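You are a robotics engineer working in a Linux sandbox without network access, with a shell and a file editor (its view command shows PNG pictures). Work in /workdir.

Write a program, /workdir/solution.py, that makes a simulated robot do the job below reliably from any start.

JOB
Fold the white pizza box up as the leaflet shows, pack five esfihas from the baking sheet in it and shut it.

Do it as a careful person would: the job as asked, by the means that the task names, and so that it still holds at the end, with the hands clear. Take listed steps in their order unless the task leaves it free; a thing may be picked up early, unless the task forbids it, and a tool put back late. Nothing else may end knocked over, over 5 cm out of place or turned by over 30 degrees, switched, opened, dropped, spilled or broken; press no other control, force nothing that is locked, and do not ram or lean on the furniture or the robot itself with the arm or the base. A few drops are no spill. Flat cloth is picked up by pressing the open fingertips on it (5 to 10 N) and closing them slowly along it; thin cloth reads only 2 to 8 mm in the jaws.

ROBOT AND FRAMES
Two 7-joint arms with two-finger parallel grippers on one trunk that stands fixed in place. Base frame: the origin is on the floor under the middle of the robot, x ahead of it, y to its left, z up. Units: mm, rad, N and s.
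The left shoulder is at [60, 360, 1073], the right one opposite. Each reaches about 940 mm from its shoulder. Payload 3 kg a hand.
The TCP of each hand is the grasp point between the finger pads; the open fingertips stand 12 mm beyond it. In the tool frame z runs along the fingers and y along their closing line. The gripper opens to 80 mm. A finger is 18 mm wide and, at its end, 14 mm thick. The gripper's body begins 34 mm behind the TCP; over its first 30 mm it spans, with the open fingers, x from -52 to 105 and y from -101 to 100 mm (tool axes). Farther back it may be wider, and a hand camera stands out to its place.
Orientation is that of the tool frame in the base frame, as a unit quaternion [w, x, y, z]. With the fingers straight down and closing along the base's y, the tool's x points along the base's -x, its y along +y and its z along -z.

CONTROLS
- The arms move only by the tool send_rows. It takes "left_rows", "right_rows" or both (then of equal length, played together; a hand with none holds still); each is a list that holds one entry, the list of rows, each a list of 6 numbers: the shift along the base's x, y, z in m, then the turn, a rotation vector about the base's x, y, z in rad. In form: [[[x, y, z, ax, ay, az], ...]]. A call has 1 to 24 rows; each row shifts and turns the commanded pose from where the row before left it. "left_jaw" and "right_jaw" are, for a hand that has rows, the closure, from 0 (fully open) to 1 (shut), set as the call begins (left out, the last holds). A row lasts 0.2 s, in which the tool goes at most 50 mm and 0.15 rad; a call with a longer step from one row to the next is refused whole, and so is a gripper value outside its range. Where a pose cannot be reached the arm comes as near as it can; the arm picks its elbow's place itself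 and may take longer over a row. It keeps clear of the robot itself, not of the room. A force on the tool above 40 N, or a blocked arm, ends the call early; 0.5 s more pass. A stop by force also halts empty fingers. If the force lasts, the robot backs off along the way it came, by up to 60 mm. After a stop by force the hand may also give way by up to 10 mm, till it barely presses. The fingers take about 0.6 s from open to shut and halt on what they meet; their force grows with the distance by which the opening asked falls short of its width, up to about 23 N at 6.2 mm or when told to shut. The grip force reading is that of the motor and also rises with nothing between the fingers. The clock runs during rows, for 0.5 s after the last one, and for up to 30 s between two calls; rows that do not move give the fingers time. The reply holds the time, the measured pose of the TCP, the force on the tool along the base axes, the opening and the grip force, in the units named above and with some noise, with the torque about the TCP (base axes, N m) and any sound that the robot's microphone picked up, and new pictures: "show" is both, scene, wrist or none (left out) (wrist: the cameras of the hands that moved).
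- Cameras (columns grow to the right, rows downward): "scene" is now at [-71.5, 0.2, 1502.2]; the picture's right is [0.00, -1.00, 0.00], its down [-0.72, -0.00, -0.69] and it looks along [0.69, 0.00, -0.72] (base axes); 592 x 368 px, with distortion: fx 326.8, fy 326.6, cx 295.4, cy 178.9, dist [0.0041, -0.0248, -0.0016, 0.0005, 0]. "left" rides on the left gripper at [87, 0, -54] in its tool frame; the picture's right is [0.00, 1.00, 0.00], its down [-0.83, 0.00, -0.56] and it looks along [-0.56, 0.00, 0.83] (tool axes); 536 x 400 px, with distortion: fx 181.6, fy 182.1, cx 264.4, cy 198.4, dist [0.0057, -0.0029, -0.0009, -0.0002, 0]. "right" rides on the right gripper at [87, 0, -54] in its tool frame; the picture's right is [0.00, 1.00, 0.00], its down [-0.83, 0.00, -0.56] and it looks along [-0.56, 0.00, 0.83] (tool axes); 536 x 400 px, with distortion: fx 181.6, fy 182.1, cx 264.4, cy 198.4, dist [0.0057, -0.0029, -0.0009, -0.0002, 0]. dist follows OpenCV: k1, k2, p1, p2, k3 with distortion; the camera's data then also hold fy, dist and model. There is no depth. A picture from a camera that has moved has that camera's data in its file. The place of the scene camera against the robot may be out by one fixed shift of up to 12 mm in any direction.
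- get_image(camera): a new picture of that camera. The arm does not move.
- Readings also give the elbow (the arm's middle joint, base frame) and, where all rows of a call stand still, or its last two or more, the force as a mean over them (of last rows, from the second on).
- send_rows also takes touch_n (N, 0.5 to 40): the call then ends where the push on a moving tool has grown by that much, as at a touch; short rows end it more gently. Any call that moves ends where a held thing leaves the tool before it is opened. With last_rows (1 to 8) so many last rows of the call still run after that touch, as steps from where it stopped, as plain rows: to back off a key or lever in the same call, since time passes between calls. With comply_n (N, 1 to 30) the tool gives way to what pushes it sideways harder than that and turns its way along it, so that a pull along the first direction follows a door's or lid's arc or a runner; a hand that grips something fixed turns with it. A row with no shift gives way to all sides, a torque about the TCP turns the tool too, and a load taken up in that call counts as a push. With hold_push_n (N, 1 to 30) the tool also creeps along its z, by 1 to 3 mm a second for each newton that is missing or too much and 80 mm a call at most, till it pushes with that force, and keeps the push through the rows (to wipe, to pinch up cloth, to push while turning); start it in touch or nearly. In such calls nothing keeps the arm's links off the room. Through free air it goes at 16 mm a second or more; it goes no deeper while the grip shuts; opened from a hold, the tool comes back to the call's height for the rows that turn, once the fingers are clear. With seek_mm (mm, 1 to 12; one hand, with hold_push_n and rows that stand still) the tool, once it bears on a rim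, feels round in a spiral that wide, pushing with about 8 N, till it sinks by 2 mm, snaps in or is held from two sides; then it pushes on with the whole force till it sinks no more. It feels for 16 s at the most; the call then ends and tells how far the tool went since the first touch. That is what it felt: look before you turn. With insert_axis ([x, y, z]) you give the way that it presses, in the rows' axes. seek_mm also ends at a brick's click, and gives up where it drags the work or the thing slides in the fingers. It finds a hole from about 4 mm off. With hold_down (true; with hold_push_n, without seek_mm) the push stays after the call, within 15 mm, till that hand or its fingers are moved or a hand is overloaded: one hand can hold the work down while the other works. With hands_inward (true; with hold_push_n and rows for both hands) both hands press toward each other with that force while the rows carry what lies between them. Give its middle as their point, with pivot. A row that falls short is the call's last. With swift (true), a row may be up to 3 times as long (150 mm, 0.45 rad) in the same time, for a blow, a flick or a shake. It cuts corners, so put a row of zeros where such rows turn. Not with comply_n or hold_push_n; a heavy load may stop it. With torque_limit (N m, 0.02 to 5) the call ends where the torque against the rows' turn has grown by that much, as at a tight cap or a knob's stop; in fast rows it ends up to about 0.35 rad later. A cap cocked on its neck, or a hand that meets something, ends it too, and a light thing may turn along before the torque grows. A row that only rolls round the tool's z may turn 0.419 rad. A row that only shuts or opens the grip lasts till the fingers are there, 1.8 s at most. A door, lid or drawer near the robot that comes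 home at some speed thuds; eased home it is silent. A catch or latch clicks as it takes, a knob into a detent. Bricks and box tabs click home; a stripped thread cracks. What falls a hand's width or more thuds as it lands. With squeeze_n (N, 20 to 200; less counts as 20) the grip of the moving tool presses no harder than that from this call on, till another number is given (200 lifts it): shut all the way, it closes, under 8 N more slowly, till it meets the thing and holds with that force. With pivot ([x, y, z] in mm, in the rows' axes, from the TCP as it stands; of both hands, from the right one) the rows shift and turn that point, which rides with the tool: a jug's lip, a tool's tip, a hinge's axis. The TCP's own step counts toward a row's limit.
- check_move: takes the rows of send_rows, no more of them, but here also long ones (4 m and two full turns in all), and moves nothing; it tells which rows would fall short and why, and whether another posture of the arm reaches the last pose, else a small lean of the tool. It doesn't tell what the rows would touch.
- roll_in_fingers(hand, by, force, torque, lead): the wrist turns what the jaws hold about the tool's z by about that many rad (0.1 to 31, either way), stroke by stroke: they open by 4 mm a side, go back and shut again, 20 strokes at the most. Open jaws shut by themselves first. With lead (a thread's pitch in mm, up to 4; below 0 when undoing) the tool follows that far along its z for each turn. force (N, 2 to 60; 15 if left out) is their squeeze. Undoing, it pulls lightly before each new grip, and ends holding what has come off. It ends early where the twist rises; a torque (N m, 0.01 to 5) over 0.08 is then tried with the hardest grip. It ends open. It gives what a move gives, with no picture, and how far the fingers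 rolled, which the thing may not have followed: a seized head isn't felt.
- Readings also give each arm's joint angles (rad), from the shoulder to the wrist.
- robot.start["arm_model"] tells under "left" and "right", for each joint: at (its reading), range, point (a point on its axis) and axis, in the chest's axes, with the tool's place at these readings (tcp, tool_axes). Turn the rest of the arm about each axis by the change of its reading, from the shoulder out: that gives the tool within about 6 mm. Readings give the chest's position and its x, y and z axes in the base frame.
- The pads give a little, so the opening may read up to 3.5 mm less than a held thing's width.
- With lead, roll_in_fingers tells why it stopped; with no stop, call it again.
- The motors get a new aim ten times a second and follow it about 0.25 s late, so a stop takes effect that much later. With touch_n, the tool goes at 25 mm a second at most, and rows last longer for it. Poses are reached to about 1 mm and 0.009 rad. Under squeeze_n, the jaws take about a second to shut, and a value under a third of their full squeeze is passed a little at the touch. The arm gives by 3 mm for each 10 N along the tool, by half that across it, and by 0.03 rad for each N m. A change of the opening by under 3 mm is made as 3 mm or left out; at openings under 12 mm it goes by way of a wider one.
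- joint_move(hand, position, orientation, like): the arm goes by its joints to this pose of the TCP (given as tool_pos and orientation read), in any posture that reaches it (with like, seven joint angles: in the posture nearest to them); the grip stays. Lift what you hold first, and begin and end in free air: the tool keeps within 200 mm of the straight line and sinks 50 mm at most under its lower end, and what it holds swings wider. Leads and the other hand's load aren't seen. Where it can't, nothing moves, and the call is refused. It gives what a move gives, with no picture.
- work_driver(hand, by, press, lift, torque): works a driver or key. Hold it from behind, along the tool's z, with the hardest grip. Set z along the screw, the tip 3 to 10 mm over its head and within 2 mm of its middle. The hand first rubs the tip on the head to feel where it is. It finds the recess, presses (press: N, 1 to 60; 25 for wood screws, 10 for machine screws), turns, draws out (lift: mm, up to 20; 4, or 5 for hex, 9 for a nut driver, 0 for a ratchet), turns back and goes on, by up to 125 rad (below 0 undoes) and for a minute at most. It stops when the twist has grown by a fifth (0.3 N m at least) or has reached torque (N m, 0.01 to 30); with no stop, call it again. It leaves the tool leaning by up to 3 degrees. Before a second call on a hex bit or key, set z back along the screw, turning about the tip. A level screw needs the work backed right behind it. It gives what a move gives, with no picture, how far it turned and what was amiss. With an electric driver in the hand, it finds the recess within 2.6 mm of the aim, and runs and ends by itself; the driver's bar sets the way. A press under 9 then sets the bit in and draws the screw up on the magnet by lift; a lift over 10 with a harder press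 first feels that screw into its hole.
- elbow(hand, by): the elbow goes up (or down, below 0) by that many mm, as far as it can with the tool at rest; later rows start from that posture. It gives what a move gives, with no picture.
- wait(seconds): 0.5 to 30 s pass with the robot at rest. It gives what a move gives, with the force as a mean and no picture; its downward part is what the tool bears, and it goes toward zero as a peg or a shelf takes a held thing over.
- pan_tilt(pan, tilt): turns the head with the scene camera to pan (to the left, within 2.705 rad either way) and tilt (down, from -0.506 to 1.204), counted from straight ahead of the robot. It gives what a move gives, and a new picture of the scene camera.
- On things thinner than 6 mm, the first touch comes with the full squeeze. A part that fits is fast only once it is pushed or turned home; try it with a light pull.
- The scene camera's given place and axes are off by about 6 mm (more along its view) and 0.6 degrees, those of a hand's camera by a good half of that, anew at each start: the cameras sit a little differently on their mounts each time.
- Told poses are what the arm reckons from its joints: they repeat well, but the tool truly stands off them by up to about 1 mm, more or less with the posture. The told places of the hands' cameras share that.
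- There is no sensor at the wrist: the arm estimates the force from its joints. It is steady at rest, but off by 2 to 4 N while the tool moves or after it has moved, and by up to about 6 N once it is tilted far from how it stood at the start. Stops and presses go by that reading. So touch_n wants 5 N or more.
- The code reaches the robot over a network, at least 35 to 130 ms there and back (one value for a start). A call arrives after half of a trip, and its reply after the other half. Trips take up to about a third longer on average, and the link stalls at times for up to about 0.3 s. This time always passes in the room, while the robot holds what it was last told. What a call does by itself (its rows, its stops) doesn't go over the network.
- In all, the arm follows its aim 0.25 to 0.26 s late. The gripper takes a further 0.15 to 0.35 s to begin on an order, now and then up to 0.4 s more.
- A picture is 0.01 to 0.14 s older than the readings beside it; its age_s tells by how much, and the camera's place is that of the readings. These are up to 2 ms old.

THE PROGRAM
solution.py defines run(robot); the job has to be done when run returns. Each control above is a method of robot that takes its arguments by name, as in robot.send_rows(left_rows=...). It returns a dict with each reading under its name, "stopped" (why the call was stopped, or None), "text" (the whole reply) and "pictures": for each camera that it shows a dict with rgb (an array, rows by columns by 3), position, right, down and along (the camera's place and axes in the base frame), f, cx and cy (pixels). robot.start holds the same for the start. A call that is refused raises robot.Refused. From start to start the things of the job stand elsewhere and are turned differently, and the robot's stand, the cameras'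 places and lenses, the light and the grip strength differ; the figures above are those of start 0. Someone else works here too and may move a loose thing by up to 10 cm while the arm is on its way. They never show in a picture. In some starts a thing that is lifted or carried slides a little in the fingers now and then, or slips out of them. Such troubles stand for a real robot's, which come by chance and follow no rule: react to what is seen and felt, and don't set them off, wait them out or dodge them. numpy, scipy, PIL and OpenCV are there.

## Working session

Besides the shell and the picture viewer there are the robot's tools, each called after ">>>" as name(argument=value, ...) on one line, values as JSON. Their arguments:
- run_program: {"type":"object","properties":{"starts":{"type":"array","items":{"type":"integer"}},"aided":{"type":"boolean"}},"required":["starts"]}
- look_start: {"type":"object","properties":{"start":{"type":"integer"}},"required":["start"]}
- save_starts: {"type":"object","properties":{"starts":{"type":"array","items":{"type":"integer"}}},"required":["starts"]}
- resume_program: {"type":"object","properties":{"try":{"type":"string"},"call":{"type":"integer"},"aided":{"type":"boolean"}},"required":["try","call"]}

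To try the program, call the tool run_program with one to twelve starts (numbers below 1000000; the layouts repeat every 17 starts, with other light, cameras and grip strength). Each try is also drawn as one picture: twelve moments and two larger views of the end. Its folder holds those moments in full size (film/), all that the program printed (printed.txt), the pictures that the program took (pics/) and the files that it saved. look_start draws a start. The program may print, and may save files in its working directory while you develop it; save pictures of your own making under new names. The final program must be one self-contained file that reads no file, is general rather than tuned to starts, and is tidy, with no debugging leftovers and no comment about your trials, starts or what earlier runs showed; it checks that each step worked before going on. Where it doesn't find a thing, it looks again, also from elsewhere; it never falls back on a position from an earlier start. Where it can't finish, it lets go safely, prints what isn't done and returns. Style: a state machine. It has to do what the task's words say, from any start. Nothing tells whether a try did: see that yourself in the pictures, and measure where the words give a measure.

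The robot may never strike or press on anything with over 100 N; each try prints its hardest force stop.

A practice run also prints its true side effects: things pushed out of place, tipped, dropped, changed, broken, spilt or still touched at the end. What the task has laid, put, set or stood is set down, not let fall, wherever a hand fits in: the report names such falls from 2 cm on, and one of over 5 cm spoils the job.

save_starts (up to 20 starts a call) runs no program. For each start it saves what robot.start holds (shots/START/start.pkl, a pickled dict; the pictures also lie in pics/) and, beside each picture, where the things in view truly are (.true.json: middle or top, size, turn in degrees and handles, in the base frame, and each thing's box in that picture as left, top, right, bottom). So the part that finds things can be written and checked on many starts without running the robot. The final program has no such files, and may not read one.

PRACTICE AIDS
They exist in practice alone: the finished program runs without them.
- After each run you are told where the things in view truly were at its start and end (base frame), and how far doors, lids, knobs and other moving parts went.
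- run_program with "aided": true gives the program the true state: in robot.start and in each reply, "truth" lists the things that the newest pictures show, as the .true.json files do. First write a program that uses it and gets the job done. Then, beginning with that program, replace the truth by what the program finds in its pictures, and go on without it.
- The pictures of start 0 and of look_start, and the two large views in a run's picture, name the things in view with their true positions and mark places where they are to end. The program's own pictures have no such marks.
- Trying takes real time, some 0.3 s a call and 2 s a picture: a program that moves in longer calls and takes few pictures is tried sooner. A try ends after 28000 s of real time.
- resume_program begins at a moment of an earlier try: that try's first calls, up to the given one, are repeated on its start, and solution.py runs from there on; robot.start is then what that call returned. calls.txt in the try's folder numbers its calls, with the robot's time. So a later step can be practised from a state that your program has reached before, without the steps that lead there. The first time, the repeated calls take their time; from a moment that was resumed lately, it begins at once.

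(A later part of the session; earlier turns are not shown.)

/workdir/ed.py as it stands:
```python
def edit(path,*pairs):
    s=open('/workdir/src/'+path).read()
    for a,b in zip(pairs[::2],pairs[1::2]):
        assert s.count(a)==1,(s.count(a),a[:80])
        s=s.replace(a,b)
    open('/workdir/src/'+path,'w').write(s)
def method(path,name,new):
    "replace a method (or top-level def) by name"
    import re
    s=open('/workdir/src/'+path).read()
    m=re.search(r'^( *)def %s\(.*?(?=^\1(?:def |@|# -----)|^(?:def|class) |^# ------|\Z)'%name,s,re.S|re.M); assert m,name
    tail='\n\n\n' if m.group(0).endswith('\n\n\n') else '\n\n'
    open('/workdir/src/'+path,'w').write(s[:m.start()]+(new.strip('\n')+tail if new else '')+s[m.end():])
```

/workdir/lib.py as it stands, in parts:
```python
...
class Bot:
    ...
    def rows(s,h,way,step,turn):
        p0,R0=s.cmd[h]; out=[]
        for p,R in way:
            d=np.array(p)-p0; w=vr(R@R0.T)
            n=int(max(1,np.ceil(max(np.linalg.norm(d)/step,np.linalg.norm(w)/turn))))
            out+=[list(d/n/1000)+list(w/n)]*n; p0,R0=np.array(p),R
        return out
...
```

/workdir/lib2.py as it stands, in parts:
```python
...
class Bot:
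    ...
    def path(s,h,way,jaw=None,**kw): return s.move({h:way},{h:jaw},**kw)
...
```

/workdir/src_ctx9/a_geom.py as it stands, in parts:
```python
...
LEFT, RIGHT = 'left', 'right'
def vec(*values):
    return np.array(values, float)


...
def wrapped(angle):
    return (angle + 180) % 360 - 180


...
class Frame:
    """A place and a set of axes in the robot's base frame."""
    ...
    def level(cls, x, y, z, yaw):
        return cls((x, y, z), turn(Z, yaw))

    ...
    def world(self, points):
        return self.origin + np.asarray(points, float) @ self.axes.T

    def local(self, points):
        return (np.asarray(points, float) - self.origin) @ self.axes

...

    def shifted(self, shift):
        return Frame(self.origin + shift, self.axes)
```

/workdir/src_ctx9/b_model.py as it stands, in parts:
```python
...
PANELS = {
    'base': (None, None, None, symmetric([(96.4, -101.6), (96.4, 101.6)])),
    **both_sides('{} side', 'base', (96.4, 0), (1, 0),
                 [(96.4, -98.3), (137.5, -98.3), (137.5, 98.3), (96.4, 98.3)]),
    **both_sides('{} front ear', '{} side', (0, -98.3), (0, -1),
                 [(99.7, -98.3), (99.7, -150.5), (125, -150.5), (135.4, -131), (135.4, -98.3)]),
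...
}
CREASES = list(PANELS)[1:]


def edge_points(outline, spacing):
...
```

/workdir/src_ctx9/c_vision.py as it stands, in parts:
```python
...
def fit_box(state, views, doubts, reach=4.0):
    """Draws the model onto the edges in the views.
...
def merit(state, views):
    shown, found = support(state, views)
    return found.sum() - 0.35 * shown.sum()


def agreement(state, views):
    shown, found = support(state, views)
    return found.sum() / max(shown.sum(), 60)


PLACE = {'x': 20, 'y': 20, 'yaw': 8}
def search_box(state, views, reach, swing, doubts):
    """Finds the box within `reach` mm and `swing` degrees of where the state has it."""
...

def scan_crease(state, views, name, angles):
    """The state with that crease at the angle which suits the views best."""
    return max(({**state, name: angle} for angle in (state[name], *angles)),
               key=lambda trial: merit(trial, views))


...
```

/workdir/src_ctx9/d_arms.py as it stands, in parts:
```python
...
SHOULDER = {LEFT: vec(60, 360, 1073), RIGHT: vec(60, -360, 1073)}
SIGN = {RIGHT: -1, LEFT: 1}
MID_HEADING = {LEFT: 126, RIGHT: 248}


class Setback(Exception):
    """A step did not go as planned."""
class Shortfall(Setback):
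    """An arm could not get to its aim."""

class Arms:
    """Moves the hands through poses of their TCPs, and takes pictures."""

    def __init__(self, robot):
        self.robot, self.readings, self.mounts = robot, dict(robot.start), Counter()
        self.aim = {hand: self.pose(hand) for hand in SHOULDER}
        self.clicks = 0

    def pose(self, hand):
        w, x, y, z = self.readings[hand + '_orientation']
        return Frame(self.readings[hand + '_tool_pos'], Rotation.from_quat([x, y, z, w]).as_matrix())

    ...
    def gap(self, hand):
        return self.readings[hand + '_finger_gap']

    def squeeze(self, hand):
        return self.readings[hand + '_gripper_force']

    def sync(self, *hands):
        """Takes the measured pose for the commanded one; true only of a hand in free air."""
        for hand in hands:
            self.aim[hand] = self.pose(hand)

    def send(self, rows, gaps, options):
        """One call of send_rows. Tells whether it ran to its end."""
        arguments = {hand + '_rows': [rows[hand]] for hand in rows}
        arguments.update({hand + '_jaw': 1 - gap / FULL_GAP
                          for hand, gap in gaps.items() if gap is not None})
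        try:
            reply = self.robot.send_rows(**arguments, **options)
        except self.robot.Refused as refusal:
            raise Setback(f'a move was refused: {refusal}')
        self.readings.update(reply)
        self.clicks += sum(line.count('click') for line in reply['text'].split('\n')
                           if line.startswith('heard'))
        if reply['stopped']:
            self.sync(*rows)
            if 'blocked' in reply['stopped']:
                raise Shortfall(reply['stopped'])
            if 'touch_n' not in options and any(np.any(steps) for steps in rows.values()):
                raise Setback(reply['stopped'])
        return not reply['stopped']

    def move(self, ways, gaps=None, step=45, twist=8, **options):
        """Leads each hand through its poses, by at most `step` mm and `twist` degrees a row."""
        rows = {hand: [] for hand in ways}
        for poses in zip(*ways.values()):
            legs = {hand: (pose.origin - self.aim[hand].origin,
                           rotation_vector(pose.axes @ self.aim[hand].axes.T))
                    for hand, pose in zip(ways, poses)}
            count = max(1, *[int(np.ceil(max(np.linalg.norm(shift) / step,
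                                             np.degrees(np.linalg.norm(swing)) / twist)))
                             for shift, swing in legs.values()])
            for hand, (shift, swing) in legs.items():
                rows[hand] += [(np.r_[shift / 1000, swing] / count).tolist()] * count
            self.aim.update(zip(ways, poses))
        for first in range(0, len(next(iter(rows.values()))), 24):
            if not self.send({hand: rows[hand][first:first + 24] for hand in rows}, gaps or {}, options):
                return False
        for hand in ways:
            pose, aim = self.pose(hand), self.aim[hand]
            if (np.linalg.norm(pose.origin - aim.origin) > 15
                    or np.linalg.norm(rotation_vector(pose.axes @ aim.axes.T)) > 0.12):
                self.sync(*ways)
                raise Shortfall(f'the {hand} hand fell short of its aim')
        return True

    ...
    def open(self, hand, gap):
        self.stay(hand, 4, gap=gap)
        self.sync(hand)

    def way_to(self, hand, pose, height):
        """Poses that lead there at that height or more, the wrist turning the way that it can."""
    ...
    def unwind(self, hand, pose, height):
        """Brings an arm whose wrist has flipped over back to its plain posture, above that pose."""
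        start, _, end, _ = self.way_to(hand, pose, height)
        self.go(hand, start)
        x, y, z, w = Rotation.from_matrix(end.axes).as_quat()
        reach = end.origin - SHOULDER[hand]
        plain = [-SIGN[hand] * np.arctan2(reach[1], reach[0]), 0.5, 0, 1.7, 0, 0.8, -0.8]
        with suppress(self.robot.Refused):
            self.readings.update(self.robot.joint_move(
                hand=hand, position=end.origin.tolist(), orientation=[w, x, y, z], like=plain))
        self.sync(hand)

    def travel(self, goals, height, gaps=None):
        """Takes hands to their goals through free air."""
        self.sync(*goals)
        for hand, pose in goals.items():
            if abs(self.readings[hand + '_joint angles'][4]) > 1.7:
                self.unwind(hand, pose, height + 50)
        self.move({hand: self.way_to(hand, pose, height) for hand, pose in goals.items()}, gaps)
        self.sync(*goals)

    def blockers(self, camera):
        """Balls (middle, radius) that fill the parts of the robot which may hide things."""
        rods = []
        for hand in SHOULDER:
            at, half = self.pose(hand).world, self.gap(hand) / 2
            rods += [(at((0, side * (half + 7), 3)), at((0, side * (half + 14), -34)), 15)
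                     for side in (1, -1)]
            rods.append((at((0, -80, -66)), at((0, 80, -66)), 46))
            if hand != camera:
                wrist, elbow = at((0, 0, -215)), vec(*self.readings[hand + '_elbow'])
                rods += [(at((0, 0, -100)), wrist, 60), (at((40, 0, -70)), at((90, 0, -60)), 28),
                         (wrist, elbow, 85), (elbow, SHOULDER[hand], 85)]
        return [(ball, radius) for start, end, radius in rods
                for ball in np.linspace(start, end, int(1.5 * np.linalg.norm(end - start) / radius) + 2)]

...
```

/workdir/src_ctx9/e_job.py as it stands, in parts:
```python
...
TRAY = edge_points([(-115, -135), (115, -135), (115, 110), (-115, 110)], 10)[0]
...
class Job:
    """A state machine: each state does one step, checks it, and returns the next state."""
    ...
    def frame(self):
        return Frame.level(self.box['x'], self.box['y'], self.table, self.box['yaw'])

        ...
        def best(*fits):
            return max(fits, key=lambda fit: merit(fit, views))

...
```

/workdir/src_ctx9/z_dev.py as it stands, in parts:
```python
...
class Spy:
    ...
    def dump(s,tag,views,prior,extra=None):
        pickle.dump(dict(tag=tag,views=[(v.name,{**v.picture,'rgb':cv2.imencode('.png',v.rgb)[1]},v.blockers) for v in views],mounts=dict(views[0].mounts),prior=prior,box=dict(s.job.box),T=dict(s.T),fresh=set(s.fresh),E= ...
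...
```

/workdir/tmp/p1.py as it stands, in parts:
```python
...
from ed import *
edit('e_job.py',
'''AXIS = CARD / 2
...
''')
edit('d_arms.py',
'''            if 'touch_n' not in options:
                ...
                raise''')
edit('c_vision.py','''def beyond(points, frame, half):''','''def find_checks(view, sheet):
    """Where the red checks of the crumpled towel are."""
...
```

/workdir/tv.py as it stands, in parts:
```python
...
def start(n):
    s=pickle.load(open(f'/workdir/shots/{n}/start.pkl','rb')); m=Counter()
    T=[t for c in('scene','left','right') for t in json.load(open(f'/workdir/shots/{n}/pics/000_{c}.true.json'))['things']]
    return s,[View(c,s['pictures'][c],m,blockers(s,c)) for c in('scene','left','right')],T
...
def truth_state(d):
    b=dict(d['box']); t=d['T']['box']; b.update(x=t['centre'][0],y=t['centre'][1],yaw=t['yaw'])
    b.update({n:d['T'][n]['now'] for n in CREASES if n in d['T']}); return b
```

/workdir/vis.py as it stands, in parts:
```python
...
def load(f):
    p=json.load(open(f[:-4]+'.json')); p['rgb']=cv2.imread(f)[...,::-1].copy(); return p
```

View /workdir/tmp/m.png

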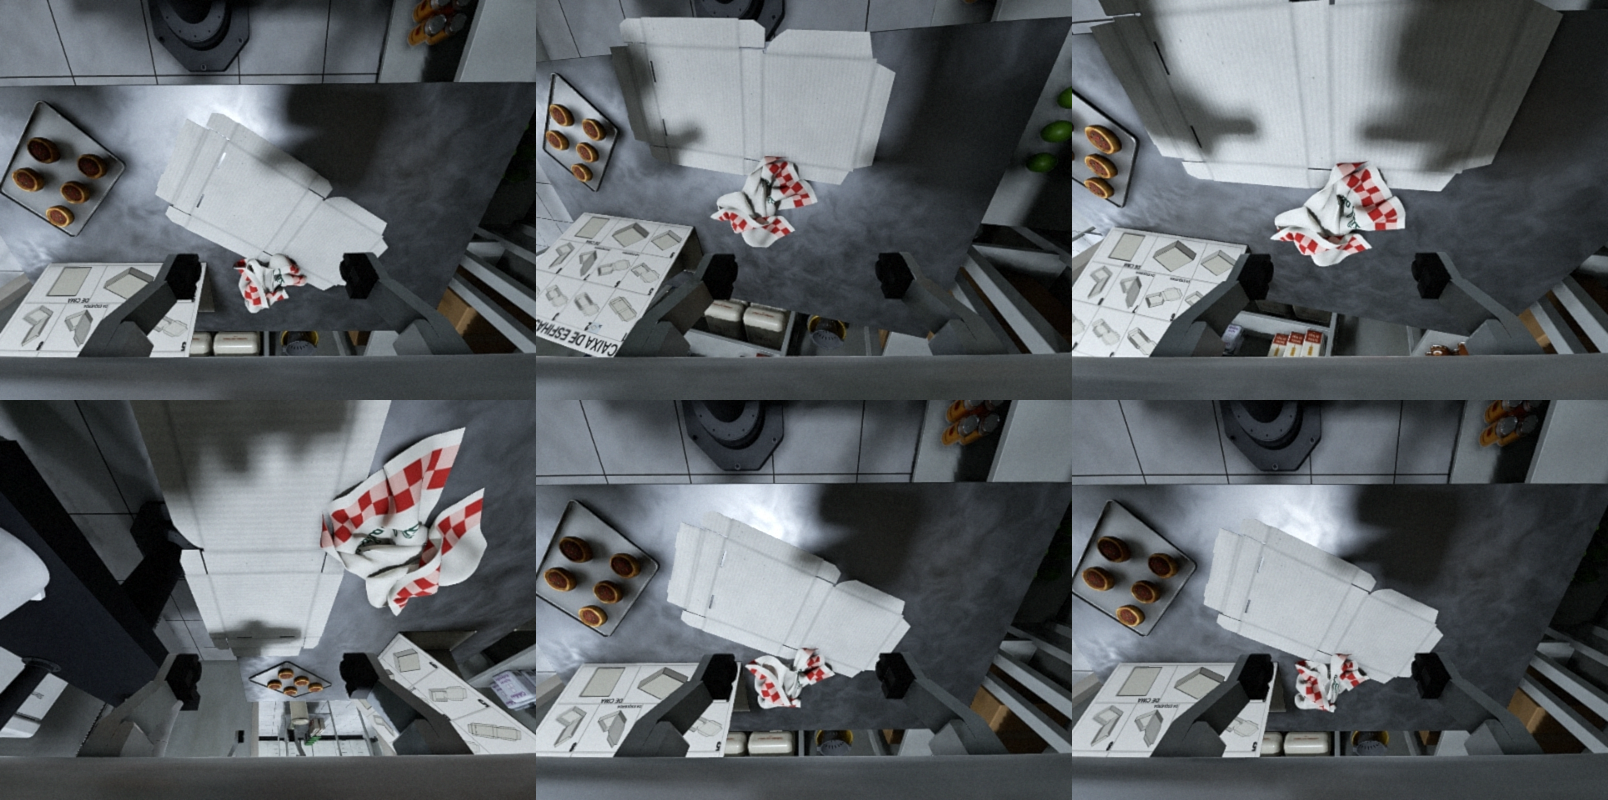

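```bash
cd /workdir; cat > tmp/p.py <<'P'
from ed import *
edit('d_arms.py',
"MID_HEADING = {LEFT: 126, RIGHT: 248}\n","MID_HEADING = {LEFT: 126, RIGHT: 248}\nROW_GRAIN = vec(1e-4, 1e-4, 1e-4, 1e-3, 1e-3, 1e-3)\n",
'''class Arms:''','''class Slip(Setback):
    """What a hand held has left its fingers."""


def even_rows(shift, swing, count):
    """Rows that add up to the shift and the turn, although the robot rounds each of them."""
    marks = np.outer(np.linspace(0, 1, count + 1), np.r_[shift / 1000, swing])
    return np.diff(np.rint(marks / ROW_GRAIN) * ROW_GRAIN, axis=0).tolist()


class Arms:''',
'''        return Frame(self.readings[hand + '_tool_pos'], Rotation.from_quat([x, y, z, w]).as_matrix())''',
'''        axes = Rotation.from_quat([x, y, z, w]).as_matrix()
        return Frame(self.readings[hand + '_tool_pos'], axes)''',
'''    def sync(self, *hands):''','''    def holds(self, hand):
        return self.gap(hand) > 1.5 and self.squeeze(hand) > 1.5

    def wound_up(self, hand):
        """Whether the upper arm or the wrist has turned over, which cuts the arm's reach."""
        joints = np.abs(self.readings[hand + '_joint angles'])
        return joints[2] > 1.3 or joints[4] > 1.7

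    def sync(self, *hands):''',
'''        if reply['stopped']:
            self.sync(*rows)
            if 'blocked' in reply['stopped']:
                raise Shortfall(reply['stopped'])
            if 'touch_n' not in options and any(np.any(steps) for steps in rows.values()):
                raise Setback(reply['stopped'])
        return not reply['stopped']''','''        why = reply['stopped']
        if why:
            self.sync(*rows)
            if 'blocked' in why:
                raise Shortfall(why)
            if 'touch_n' not in options and any(np.any(steps) for steps in rows.values()):
                raise Slip(why) if 'left the tool' in why else Setback(why)
        return not why''',
'''[(np.r_[shift / 1000, swing] / count).tolist()] * count''','even_rows(shift, swing, count)',
'''            if not self.send({hand: rows[hand][first:first + 24] for hand in rows}, gaps or {}, options):
''','''            part = {hand: rows[hand][first:first + 24] for hand in rows}
            if not self.send(part, gaps or {}, options):
''',
'''Brings an arm whose wrist has flipped over back to its plain posture, above that pose.''','''Brings an arm back to its plain posture, above that pose.''',
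'''        return [(ball, radius) for start, end, radius in rods
                for ball in np.linspace(start, end, int(1.5 * np.linalg.norm(end - start) / radius) + 2)]''',
'''        return [(ball, radius) for start, end, radius in rods for ball in
                np.linspace(start, end, int(1.5 * np.linalg.norm(end - start) / radius) + 2)]''')
method('d_arms.py','travel','''
    def travel(self, goals, height, gaps=None):
        """Takes hands to their goals through free air, unwinding an arm where that is needed."""
        def approach():
            for hand in filter(self.wound_up, goals):
                self.unwind(hand, goals[hand], height + 50)
            self.move({hand: self.way_to(hand, goals[hand], height) for hand in goals}, gaps)
            self.sync(*goals)

        self.sync(*goals)
        try:
            approach()
        except Shortfall:
            if not any(map(self.wound_up, goals)):
                raise
        if any(map(self.wound_up, goals)):
            approach()
''')
edit('a_geom.py','''    def shifted(self, shift):''','''    def apart(self, other, points):
        """How far the farthest of these local points lies from its place in the other frame."""
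        return np.linalg.norm(self.world(points) - other.world(points), axis=1).max()

    def shifted(self, shift):''')
edit('b_model.py',"CREASES = list(PANELS)[1:]\n","CREASES = list(PANELS)[1:]\nBIG_PANELS = ('near side', 'far side', 'front wall', 'back wall', 'lid')\n")
method('c_vision.py','scan_crease','''
def scan_crease(state, views, name):
    """The state with that crease at the angle which suits the views best.

    A small panel shows few edges, so it takes clear evidence to put it far from where it should be.
    """
    def worth(angle):
        expected = name not in BIG_PANELS and abs(angle - state[name]) < 10
        return merit({**state, name: angle}, views) + 6 * expected

    return {**state, name: max((state[name], *range(-20, 101, 4)), key=worth)}
''')
method('e_job.py','look','''
    def look(self, *creases, doubts=PLACE, reach=130, or_else=None):
        """Finds the box anew, and measures those creases. Tells how far off it was expected.

        `or_else` gives other angles that the panels may well have.
        """
        views = self.arms.views(*[hand for hand in SHOULDER if hand != self.holder])
        free = [name for name in BIG_PANELS if name not in self.locked]
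        doubts = {**{name: 6 for name in free if self.box[name] > 3}, **doubts}

        def better(box, guess, reach, swing):
            return max(box, search_box(guess, views, reach, swing, doubts),
                       key=lambda fit: merit(fit, views))

        box = search_box(self.box, views, 16, 5, doubts)
        if or_else:
            box = better(box, {**self.box, **or_else}, 16, 5)
        if agreement(box, views) < 0.45:
            views += self.arms.views('scene')
        if agreement(box, views) < 0.45 or not self.holder:
            box = better(box, self.box, reach, reach / 4)
        for name in creases:
            box = scan_crease(box, views, name)
        if creases:
            doubts.update({name: 6 for name in creases if name in BIG_PANELS})
            box = fit_box(box, views, doubts, reach=2.5)
        self.views = views
        if agreement(box, views) < 0.33:
            raise Setback('the box is not seen where it should be')
        before, self.box = self.frame, box
        return self.frame.apart(before, TRAY)
''')
P
python3 - <<'P'
exec(open('/workdir/tmp/p.py').read())
P
cat > t8.py <<'P'
# replay saved looks through Job.look: python3 t8.py out.pkl look pkls
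from tv import *
exec(''.join(open(f'/workdir/src/{n}.py').read() for n in('d_arms','e_job')))
from multiprocessing import Pool
S=pickle.load(open('/workdir/shots/0/start.pkl','rb'))
SH={'near side':'NS','far side':'FS','near front ear':'NFE','far front ear':'FFE','near back ear':'NBE','far back ear':'FBE','front wall':'FW','wall top':'WT','inner wall':'IW','back wall':'BW','lid':'LID','near wing':'NW','far wing':'FWg','flap':'FL'}
def one(f):
    d=look(f)
    if d['tag']=='cal' or 'box' not in d['T']: return
    T=truth_state(d); pr=dict(d['prior']); ex=d['extra']
    for n in CREASES:
        if n not in BIG_PANELS and pr[n]>3 and n not in ex.get('locked',[]):
            if 'wing' in n: pr[n]=92 if T[n]>80 else 59
            if 'ear' in n: pr[n]=85
            if n=='flap' and pr['lid']<80: pr[n]=57
    class R: start=S; Refused=KeyError
    job=Job(R); job.box=dict(pr); job.table=pr['z']; job.holder=ex.get('holder'); job.locked=dict.fromkeys(ex.get('locked',[]),0)
    job.arms.views=lambda *c:[v for v in d['V'] if v.name in c]; ok=True
    try: job.look(*d['tag'],**{k:v for k,v in ex.items() if k in('doubts','reach','or_else')})
    except Setback: ok=False
    b=job.box; e=Frame.level(T['x'],T['y'],0,T['yaw']).local((b['x'],b['y'],0))[:2]
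    return dict(f=f,T=T,pr=pr,b=b,ok=ok,err=vec(*e,wrapped(b['yaw']-T['yaw'])),agr=agreement(b,job.views),tag=d['tag'],fresh=d['fresh'],holder=job.holder,locked=bool(job.locked))
if __name__=='__main__':
    R=[r for r in Pool(2).map(one,sys.argv[2:],1) if r]; pickle.dump(R,open(sys.argv[1],'wb'))
    for r in R:
        bad=['%s %.0f/%.0f%s'%(SH[n],r['b'][n],r['T'][n],'' if n in r['fresh'] else '?') for n in r['tag'] if abs(r['b'][n]-r['T'][n])>10]
        if bad or not r['ok'] or 'box' in r['fresh'] and (np.hypot(*r['err'][:2])>4.5 or abs(r['err'][2])>2): print(r['f'][5:],'ok' if r['ok'] else 'FAIL',r['err'],'%.2f'%r['agr'],*bad)
    for name,sel in (('open',lambda r:not r['locked']),('tray held',lambda r:r['locked'] and r['holder']==RIGHT),('tray other',lambda r:r['locked'] and r['holder']!=RIGHT)):
        E=np.array([[*r['err'],10*r['agr']] for r in R if 'box' in r['fresh'] and sel(r) and r['ok']])
        if len(E): print(name,len(E),E.mean(0),E.std(0))
P
time python3 t8.py tmp/c1.pkl runs/075_start1{02,09,10,15}/look_*.pkl
```

```text
075_start102/look_017.pkl ok [4.8 0.2 0.8] 0.83
075_start102/look_021.pkl ok [-3.3  3.7  0.3] 0.46
075_start102/look_099.pkl ok [ 0.3 -0.6  0.4] 0.52 NS 73/52
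075_start102/look_174.pkl ok [1.1 2.6 0.1] 0.64 BW 34/91?
075_start102/look_194.pkl ok [-2.7  5.  -1.1] 0.67
075_start102/look_229.pkl ok [ 0.8  1.6 -0.2] 0.48 BW -0/26?
075_start102/look_242.pkl ok [ 0.4  3.  -0.7] 0.54 BW 0/26?
075_start102/look_254.pkl ok [ 3.2  3.4 -0.4] 0.62 BW 23/91?
075_start102/look_372.pkl ok [-0.2  5.3  0.1] 0.65
075_start109/look_007.pkl ok [4.7 2.  0.3] 0.67
075_start109/look_119.pkl ok [ 1.5  1.2 -0.2] 0.48 FW -19/52 WT -4/55 IW 0/25
075_start109/look_198.pkl ok [ 0.2  2.3 -0.1] 0.67 BW 33/91?
075_start109/look_204.pkl ok [1.7 2.2 0.1] 0.71 BW 33/91?
075_start109/look_232.pkl ok [ 0.8  2.7 -0. ] 0.67 NW 40/56?
075_start109/look_253.pkl ok [ 0.5  2.8 -0.2] 0.47 BW 0/26?
075_start109/look_265.pkl ok [ 0.3  3.1 -0.1] 0.52 BW 30/91?
075_start109/look_366.pkl ok [-0.5 -0.4  0.8] 0.43 BW 88/75? LID -12/40
075_start109/look_384.pkl ok [-1.   5.  -0.4] 0.61
075_start110/look_199.pkl ok [1.5 1.6 0.7] 0.64 BW 33/91?
075_start110/look_254.pkl ok [2.  1.2 0.5] 0.49 BW -1/26?
075_start110/look_267.pkl ok [ 1.5  0.8 -0.5] 0.59 BW -1/26?
075_start110/look_279.pkl ok [ 1.1  1.8 -0.8] 0.57 BW 22/91?
075_start115/look_142.pkl ok [-0.4  2.6 -0.2] 0.56 BW 34/91?
075_start115/look_209.pkl ok [-1.6  3.8 -0.4] 0.44 BW 31/91?
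075_start115/look_308.pkl ok [-1.   5.3  0.3] 0.55
open 53 [0.7 0.6 0.  7.3] [1.6 1.4 0.4 1.2]
tray held 34 [ 0.5  2.4 -0.1  5.8] [1.5 1.  0.4 0.7]
tray other 37 [-0.2  0.8 -0.2  5.5] [0.9 1.7 0.4 0.6]
real	5m37.748s
user	8m54.784s
sys	0m12.774s
```

```bash
cd /workdir; grep -n -E "LOOK (7|8|9|10)[0-9] |STATE (near_ears|front_wall)" runs/075_start102/log.txt | cut -c1-200; awk '/STATE near_ears/,/STATE front_wall/' runs/075_start102/log.txt | cut -c1-130; cat tmp/o.py
```

```text
80:LOOK 79 err [ 1.6  1.7 -0.9  0.4] agr 0.81 n1 2s FS 58/59 
91:LOOK 89 err [ 1.7  2.9 -0.9 -0.3] agr 0.86 n1 3s FS 53/54 FFE 91/90 FBE 92/87 
92:STATE near_ears at call 89 t=225 table 739.8 edge [460.   -0.1] sheet [ 662.5 -142.5  134.2] clock 27:50
102:LOOK 99 err [ 0.7 -0.3  0.1  0.3] agr 0.79 n1 2s NS 53/52 
121:STATE front_wall at call 116 t=279 table 739.8 edge [460.   -0.1] sheet [ 662.5 -142.5  134.2] clock 30:53
STATE near_ears at call 89 t=225 table 739.8 edge [460.   -0.1] sheet [ 662.5 -142.5  134.2] clock 27:50
  90 take_side:998 L[112  54  90] F[-1  0  2] g52.0/0 |   
  91 take_side:999 L[113  55  12] F[-2 -1 -1] g52.0/0 |   
  92 take_side:1000 L[97 55  6] F[-1  1  0] g52.0/0 |   
  93 close_on:1005 L[95 54  6] F[-3 -1  2] g2.5/37 | FS=89  
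  94 press:1014 L[95 54  6] F[-6  0  9] g2.5/38 |   
  95 press:1015 L[95 54  6] F[-9  3 21] g2.8/37 |   
  96 let_go:1030 R[-105    2   28] F[0 1 2] g40.2/0 | NS=52 box 578 224 741 y44 t0  
  97 let_go:1031 R[-125    0   82] F[0 0 2] g40.2/0 |   
  98 hover:957 R[-66 -49 150] F[2 0 2] g80.0/0 |   
LOOK 99 err [ 0.7 -0.3  0.1  0.3] agr 0.79 n1 2s NS 53/52 
  100 near_ears:1306 R[-145  -35   22] F[0 0 1] g0.0/28 |   
  101 near_ears:1309 R[-81 -35  26] F[-3  0  4] g0.0/29 | NS=134 box 583 225 741 y46 t0  
  102 near_ears:1315 R[-80 -35  25] F[-3  0  8] g0.0/29 | NS=136  
  103 near_ears:1315 R[-79 -35  24] F[-4  0 13] g0.0/29 | NS=139 NFE=-4 NBE=-4  
  104 near_ears:1315 R[-78 -35  23] F[-3  0 14] g0.0/29 | NS=140 NFE=-7 NBE=-7  
  105 near_ears:1316 R[-124  -35   82] F[1 1 0] g0.0/29 | NS=76 NFE=-0 NBE=-0  
  106 fold_ear:1277 R[-127  131   69] F[1 1 1] g0.0/29 |   
  107 fold_ear:1278 R[-126  131   19] F[1 0 0] g0.0/29 |   
  108 fold_ear:1279 R[-84  68  25] F[-1  1  2] g0.0/29 | NS=70 NBE=169  
  109 fold_ear:1280 R[-90  82  81] F[2 1 2] g0.0/29 | NS=68 NBE=86  
  110 fold_ear:1277 R[-127 -132   70] F[-1 -1  2] g0.0/28 |   
  111 fold_ear:1278 R[-126 -130   19] F[0 0 1] g0.0/29 |   
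  112 fold_ear:1279 R[-84 -68  25] F[0 0 2] g0.0/28 | NS=70 NFE=170 box 581 225 741 y45 t0  
  113 fold_ear:1280 R[-91 -80  81] F[0 0 2] g0.0/29 | NS=68 NFE=87  
  114 near_ears:1321 R[-130  -35   80] F[1 0 0] g0.0/29 | NS=76  
  115 hover:957 R[-68 -49 149] F[ 0 -1  2] g80.0/0 |   
LOOK 116 err [ 0.8  0.4  0.1 -0.2] agr 0.82 n1 4s NS 77/76 NFE 89/87 NBE 97/86 
CRUTCH near back ear
STATE front_wall at call 116 t=279 table 739.8 edge [460.   -0.1] sheet [ 662.5 -142.5  134.2] clock 30:53
import sys; sys.path.insert(0,'/workdir')
from tv import *
ims=[]
for f in sys.argv[1:]:
    d=look('runs/%s.pkl'%f.replace(':','/look_')); v=d['V'][0]; T=truth_state(d)
    print(d['T']['box'], {k:round(d['box'][k],1) for k in ('x','y','z','yaw')}, v.camera().origin)
    c=v.project(BOX.frames(T)['base'].world((0,0,20))); k=6
    im=overlay(v,T,k); x,y=(c*k).astype(int); ims.append(im[max(y-400,0):y+400,max(x-450,0):x+550])
cv2.imwrite('tmp/m.png',tile(ims,2))
```

```bash
cd /workdir; cat > tmp/q.py <<'P'
import sys; sys.path.insert(0,'/workdir')
from tv import *
d=look('runs/075_start102/look_099.pkl'); V=d['V']; T=truth_state(d); pr=dict(d['prior']); pr.update({'far front ear':85,'far back ear':85})
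print({k:round(v,1) for k,v in pr.items() if v})
b=search_box(pr,V,16,5,{**PLACE,'near side':6,'far side':6}); print({k:round(v,1) for k,v in b.items() if v},agreement(b,V))
print([(a,round(merit({**b,'near side':a},V))) for a in range(40,84,2)])
print([(a,round(merit({**T,'near side':a},V))) for a in range(40,84,2)])
P
python3 tmp/q.py
```

```text
{'x': np.float64(577.7), 'y': np.float64(225.9), 'z': np.float64(739.8), 'yaw': np.float64(44.7), 'far side': 88, 'near side': np.float64(81.3), 'far front ear': 85, 'far back ear': 85}
{'x': np.float64(579.2), 'y': np.float64(224.2), 'z': np.float64(739.8), 'yaw': np.float64(44.2), 'far side': np.float64(86.3), 'near side': np.float64(73.8), 'far front ear': 85, 'far back ear': 85} 0.5814989183667861
[(40, 24), (42, 24), (44, 24), (46, 25), (48, 37), (50, 55), (52, 32), (54, 56), (56, 26), (58, 21), (60, 21), (62, 21), (64, 21), (66, 21), (68, 18), (70, 20), (72, 20), (74, 41), (76, 25), (78, 23), (80, 25), (82, 23)]
[(40, 26), (42, 27), (44, 27), (46, 30), (48, 49), (50, 49), (52, 46), (54, 47), (56, 25), (58, 22), (60, 22), (62, 22), (64, 21), (66, 22), (68, 20), (70, 22), (72, 31), (74, 42), (76, 27), (78, 28), (80, 27), (82, 28)]
```

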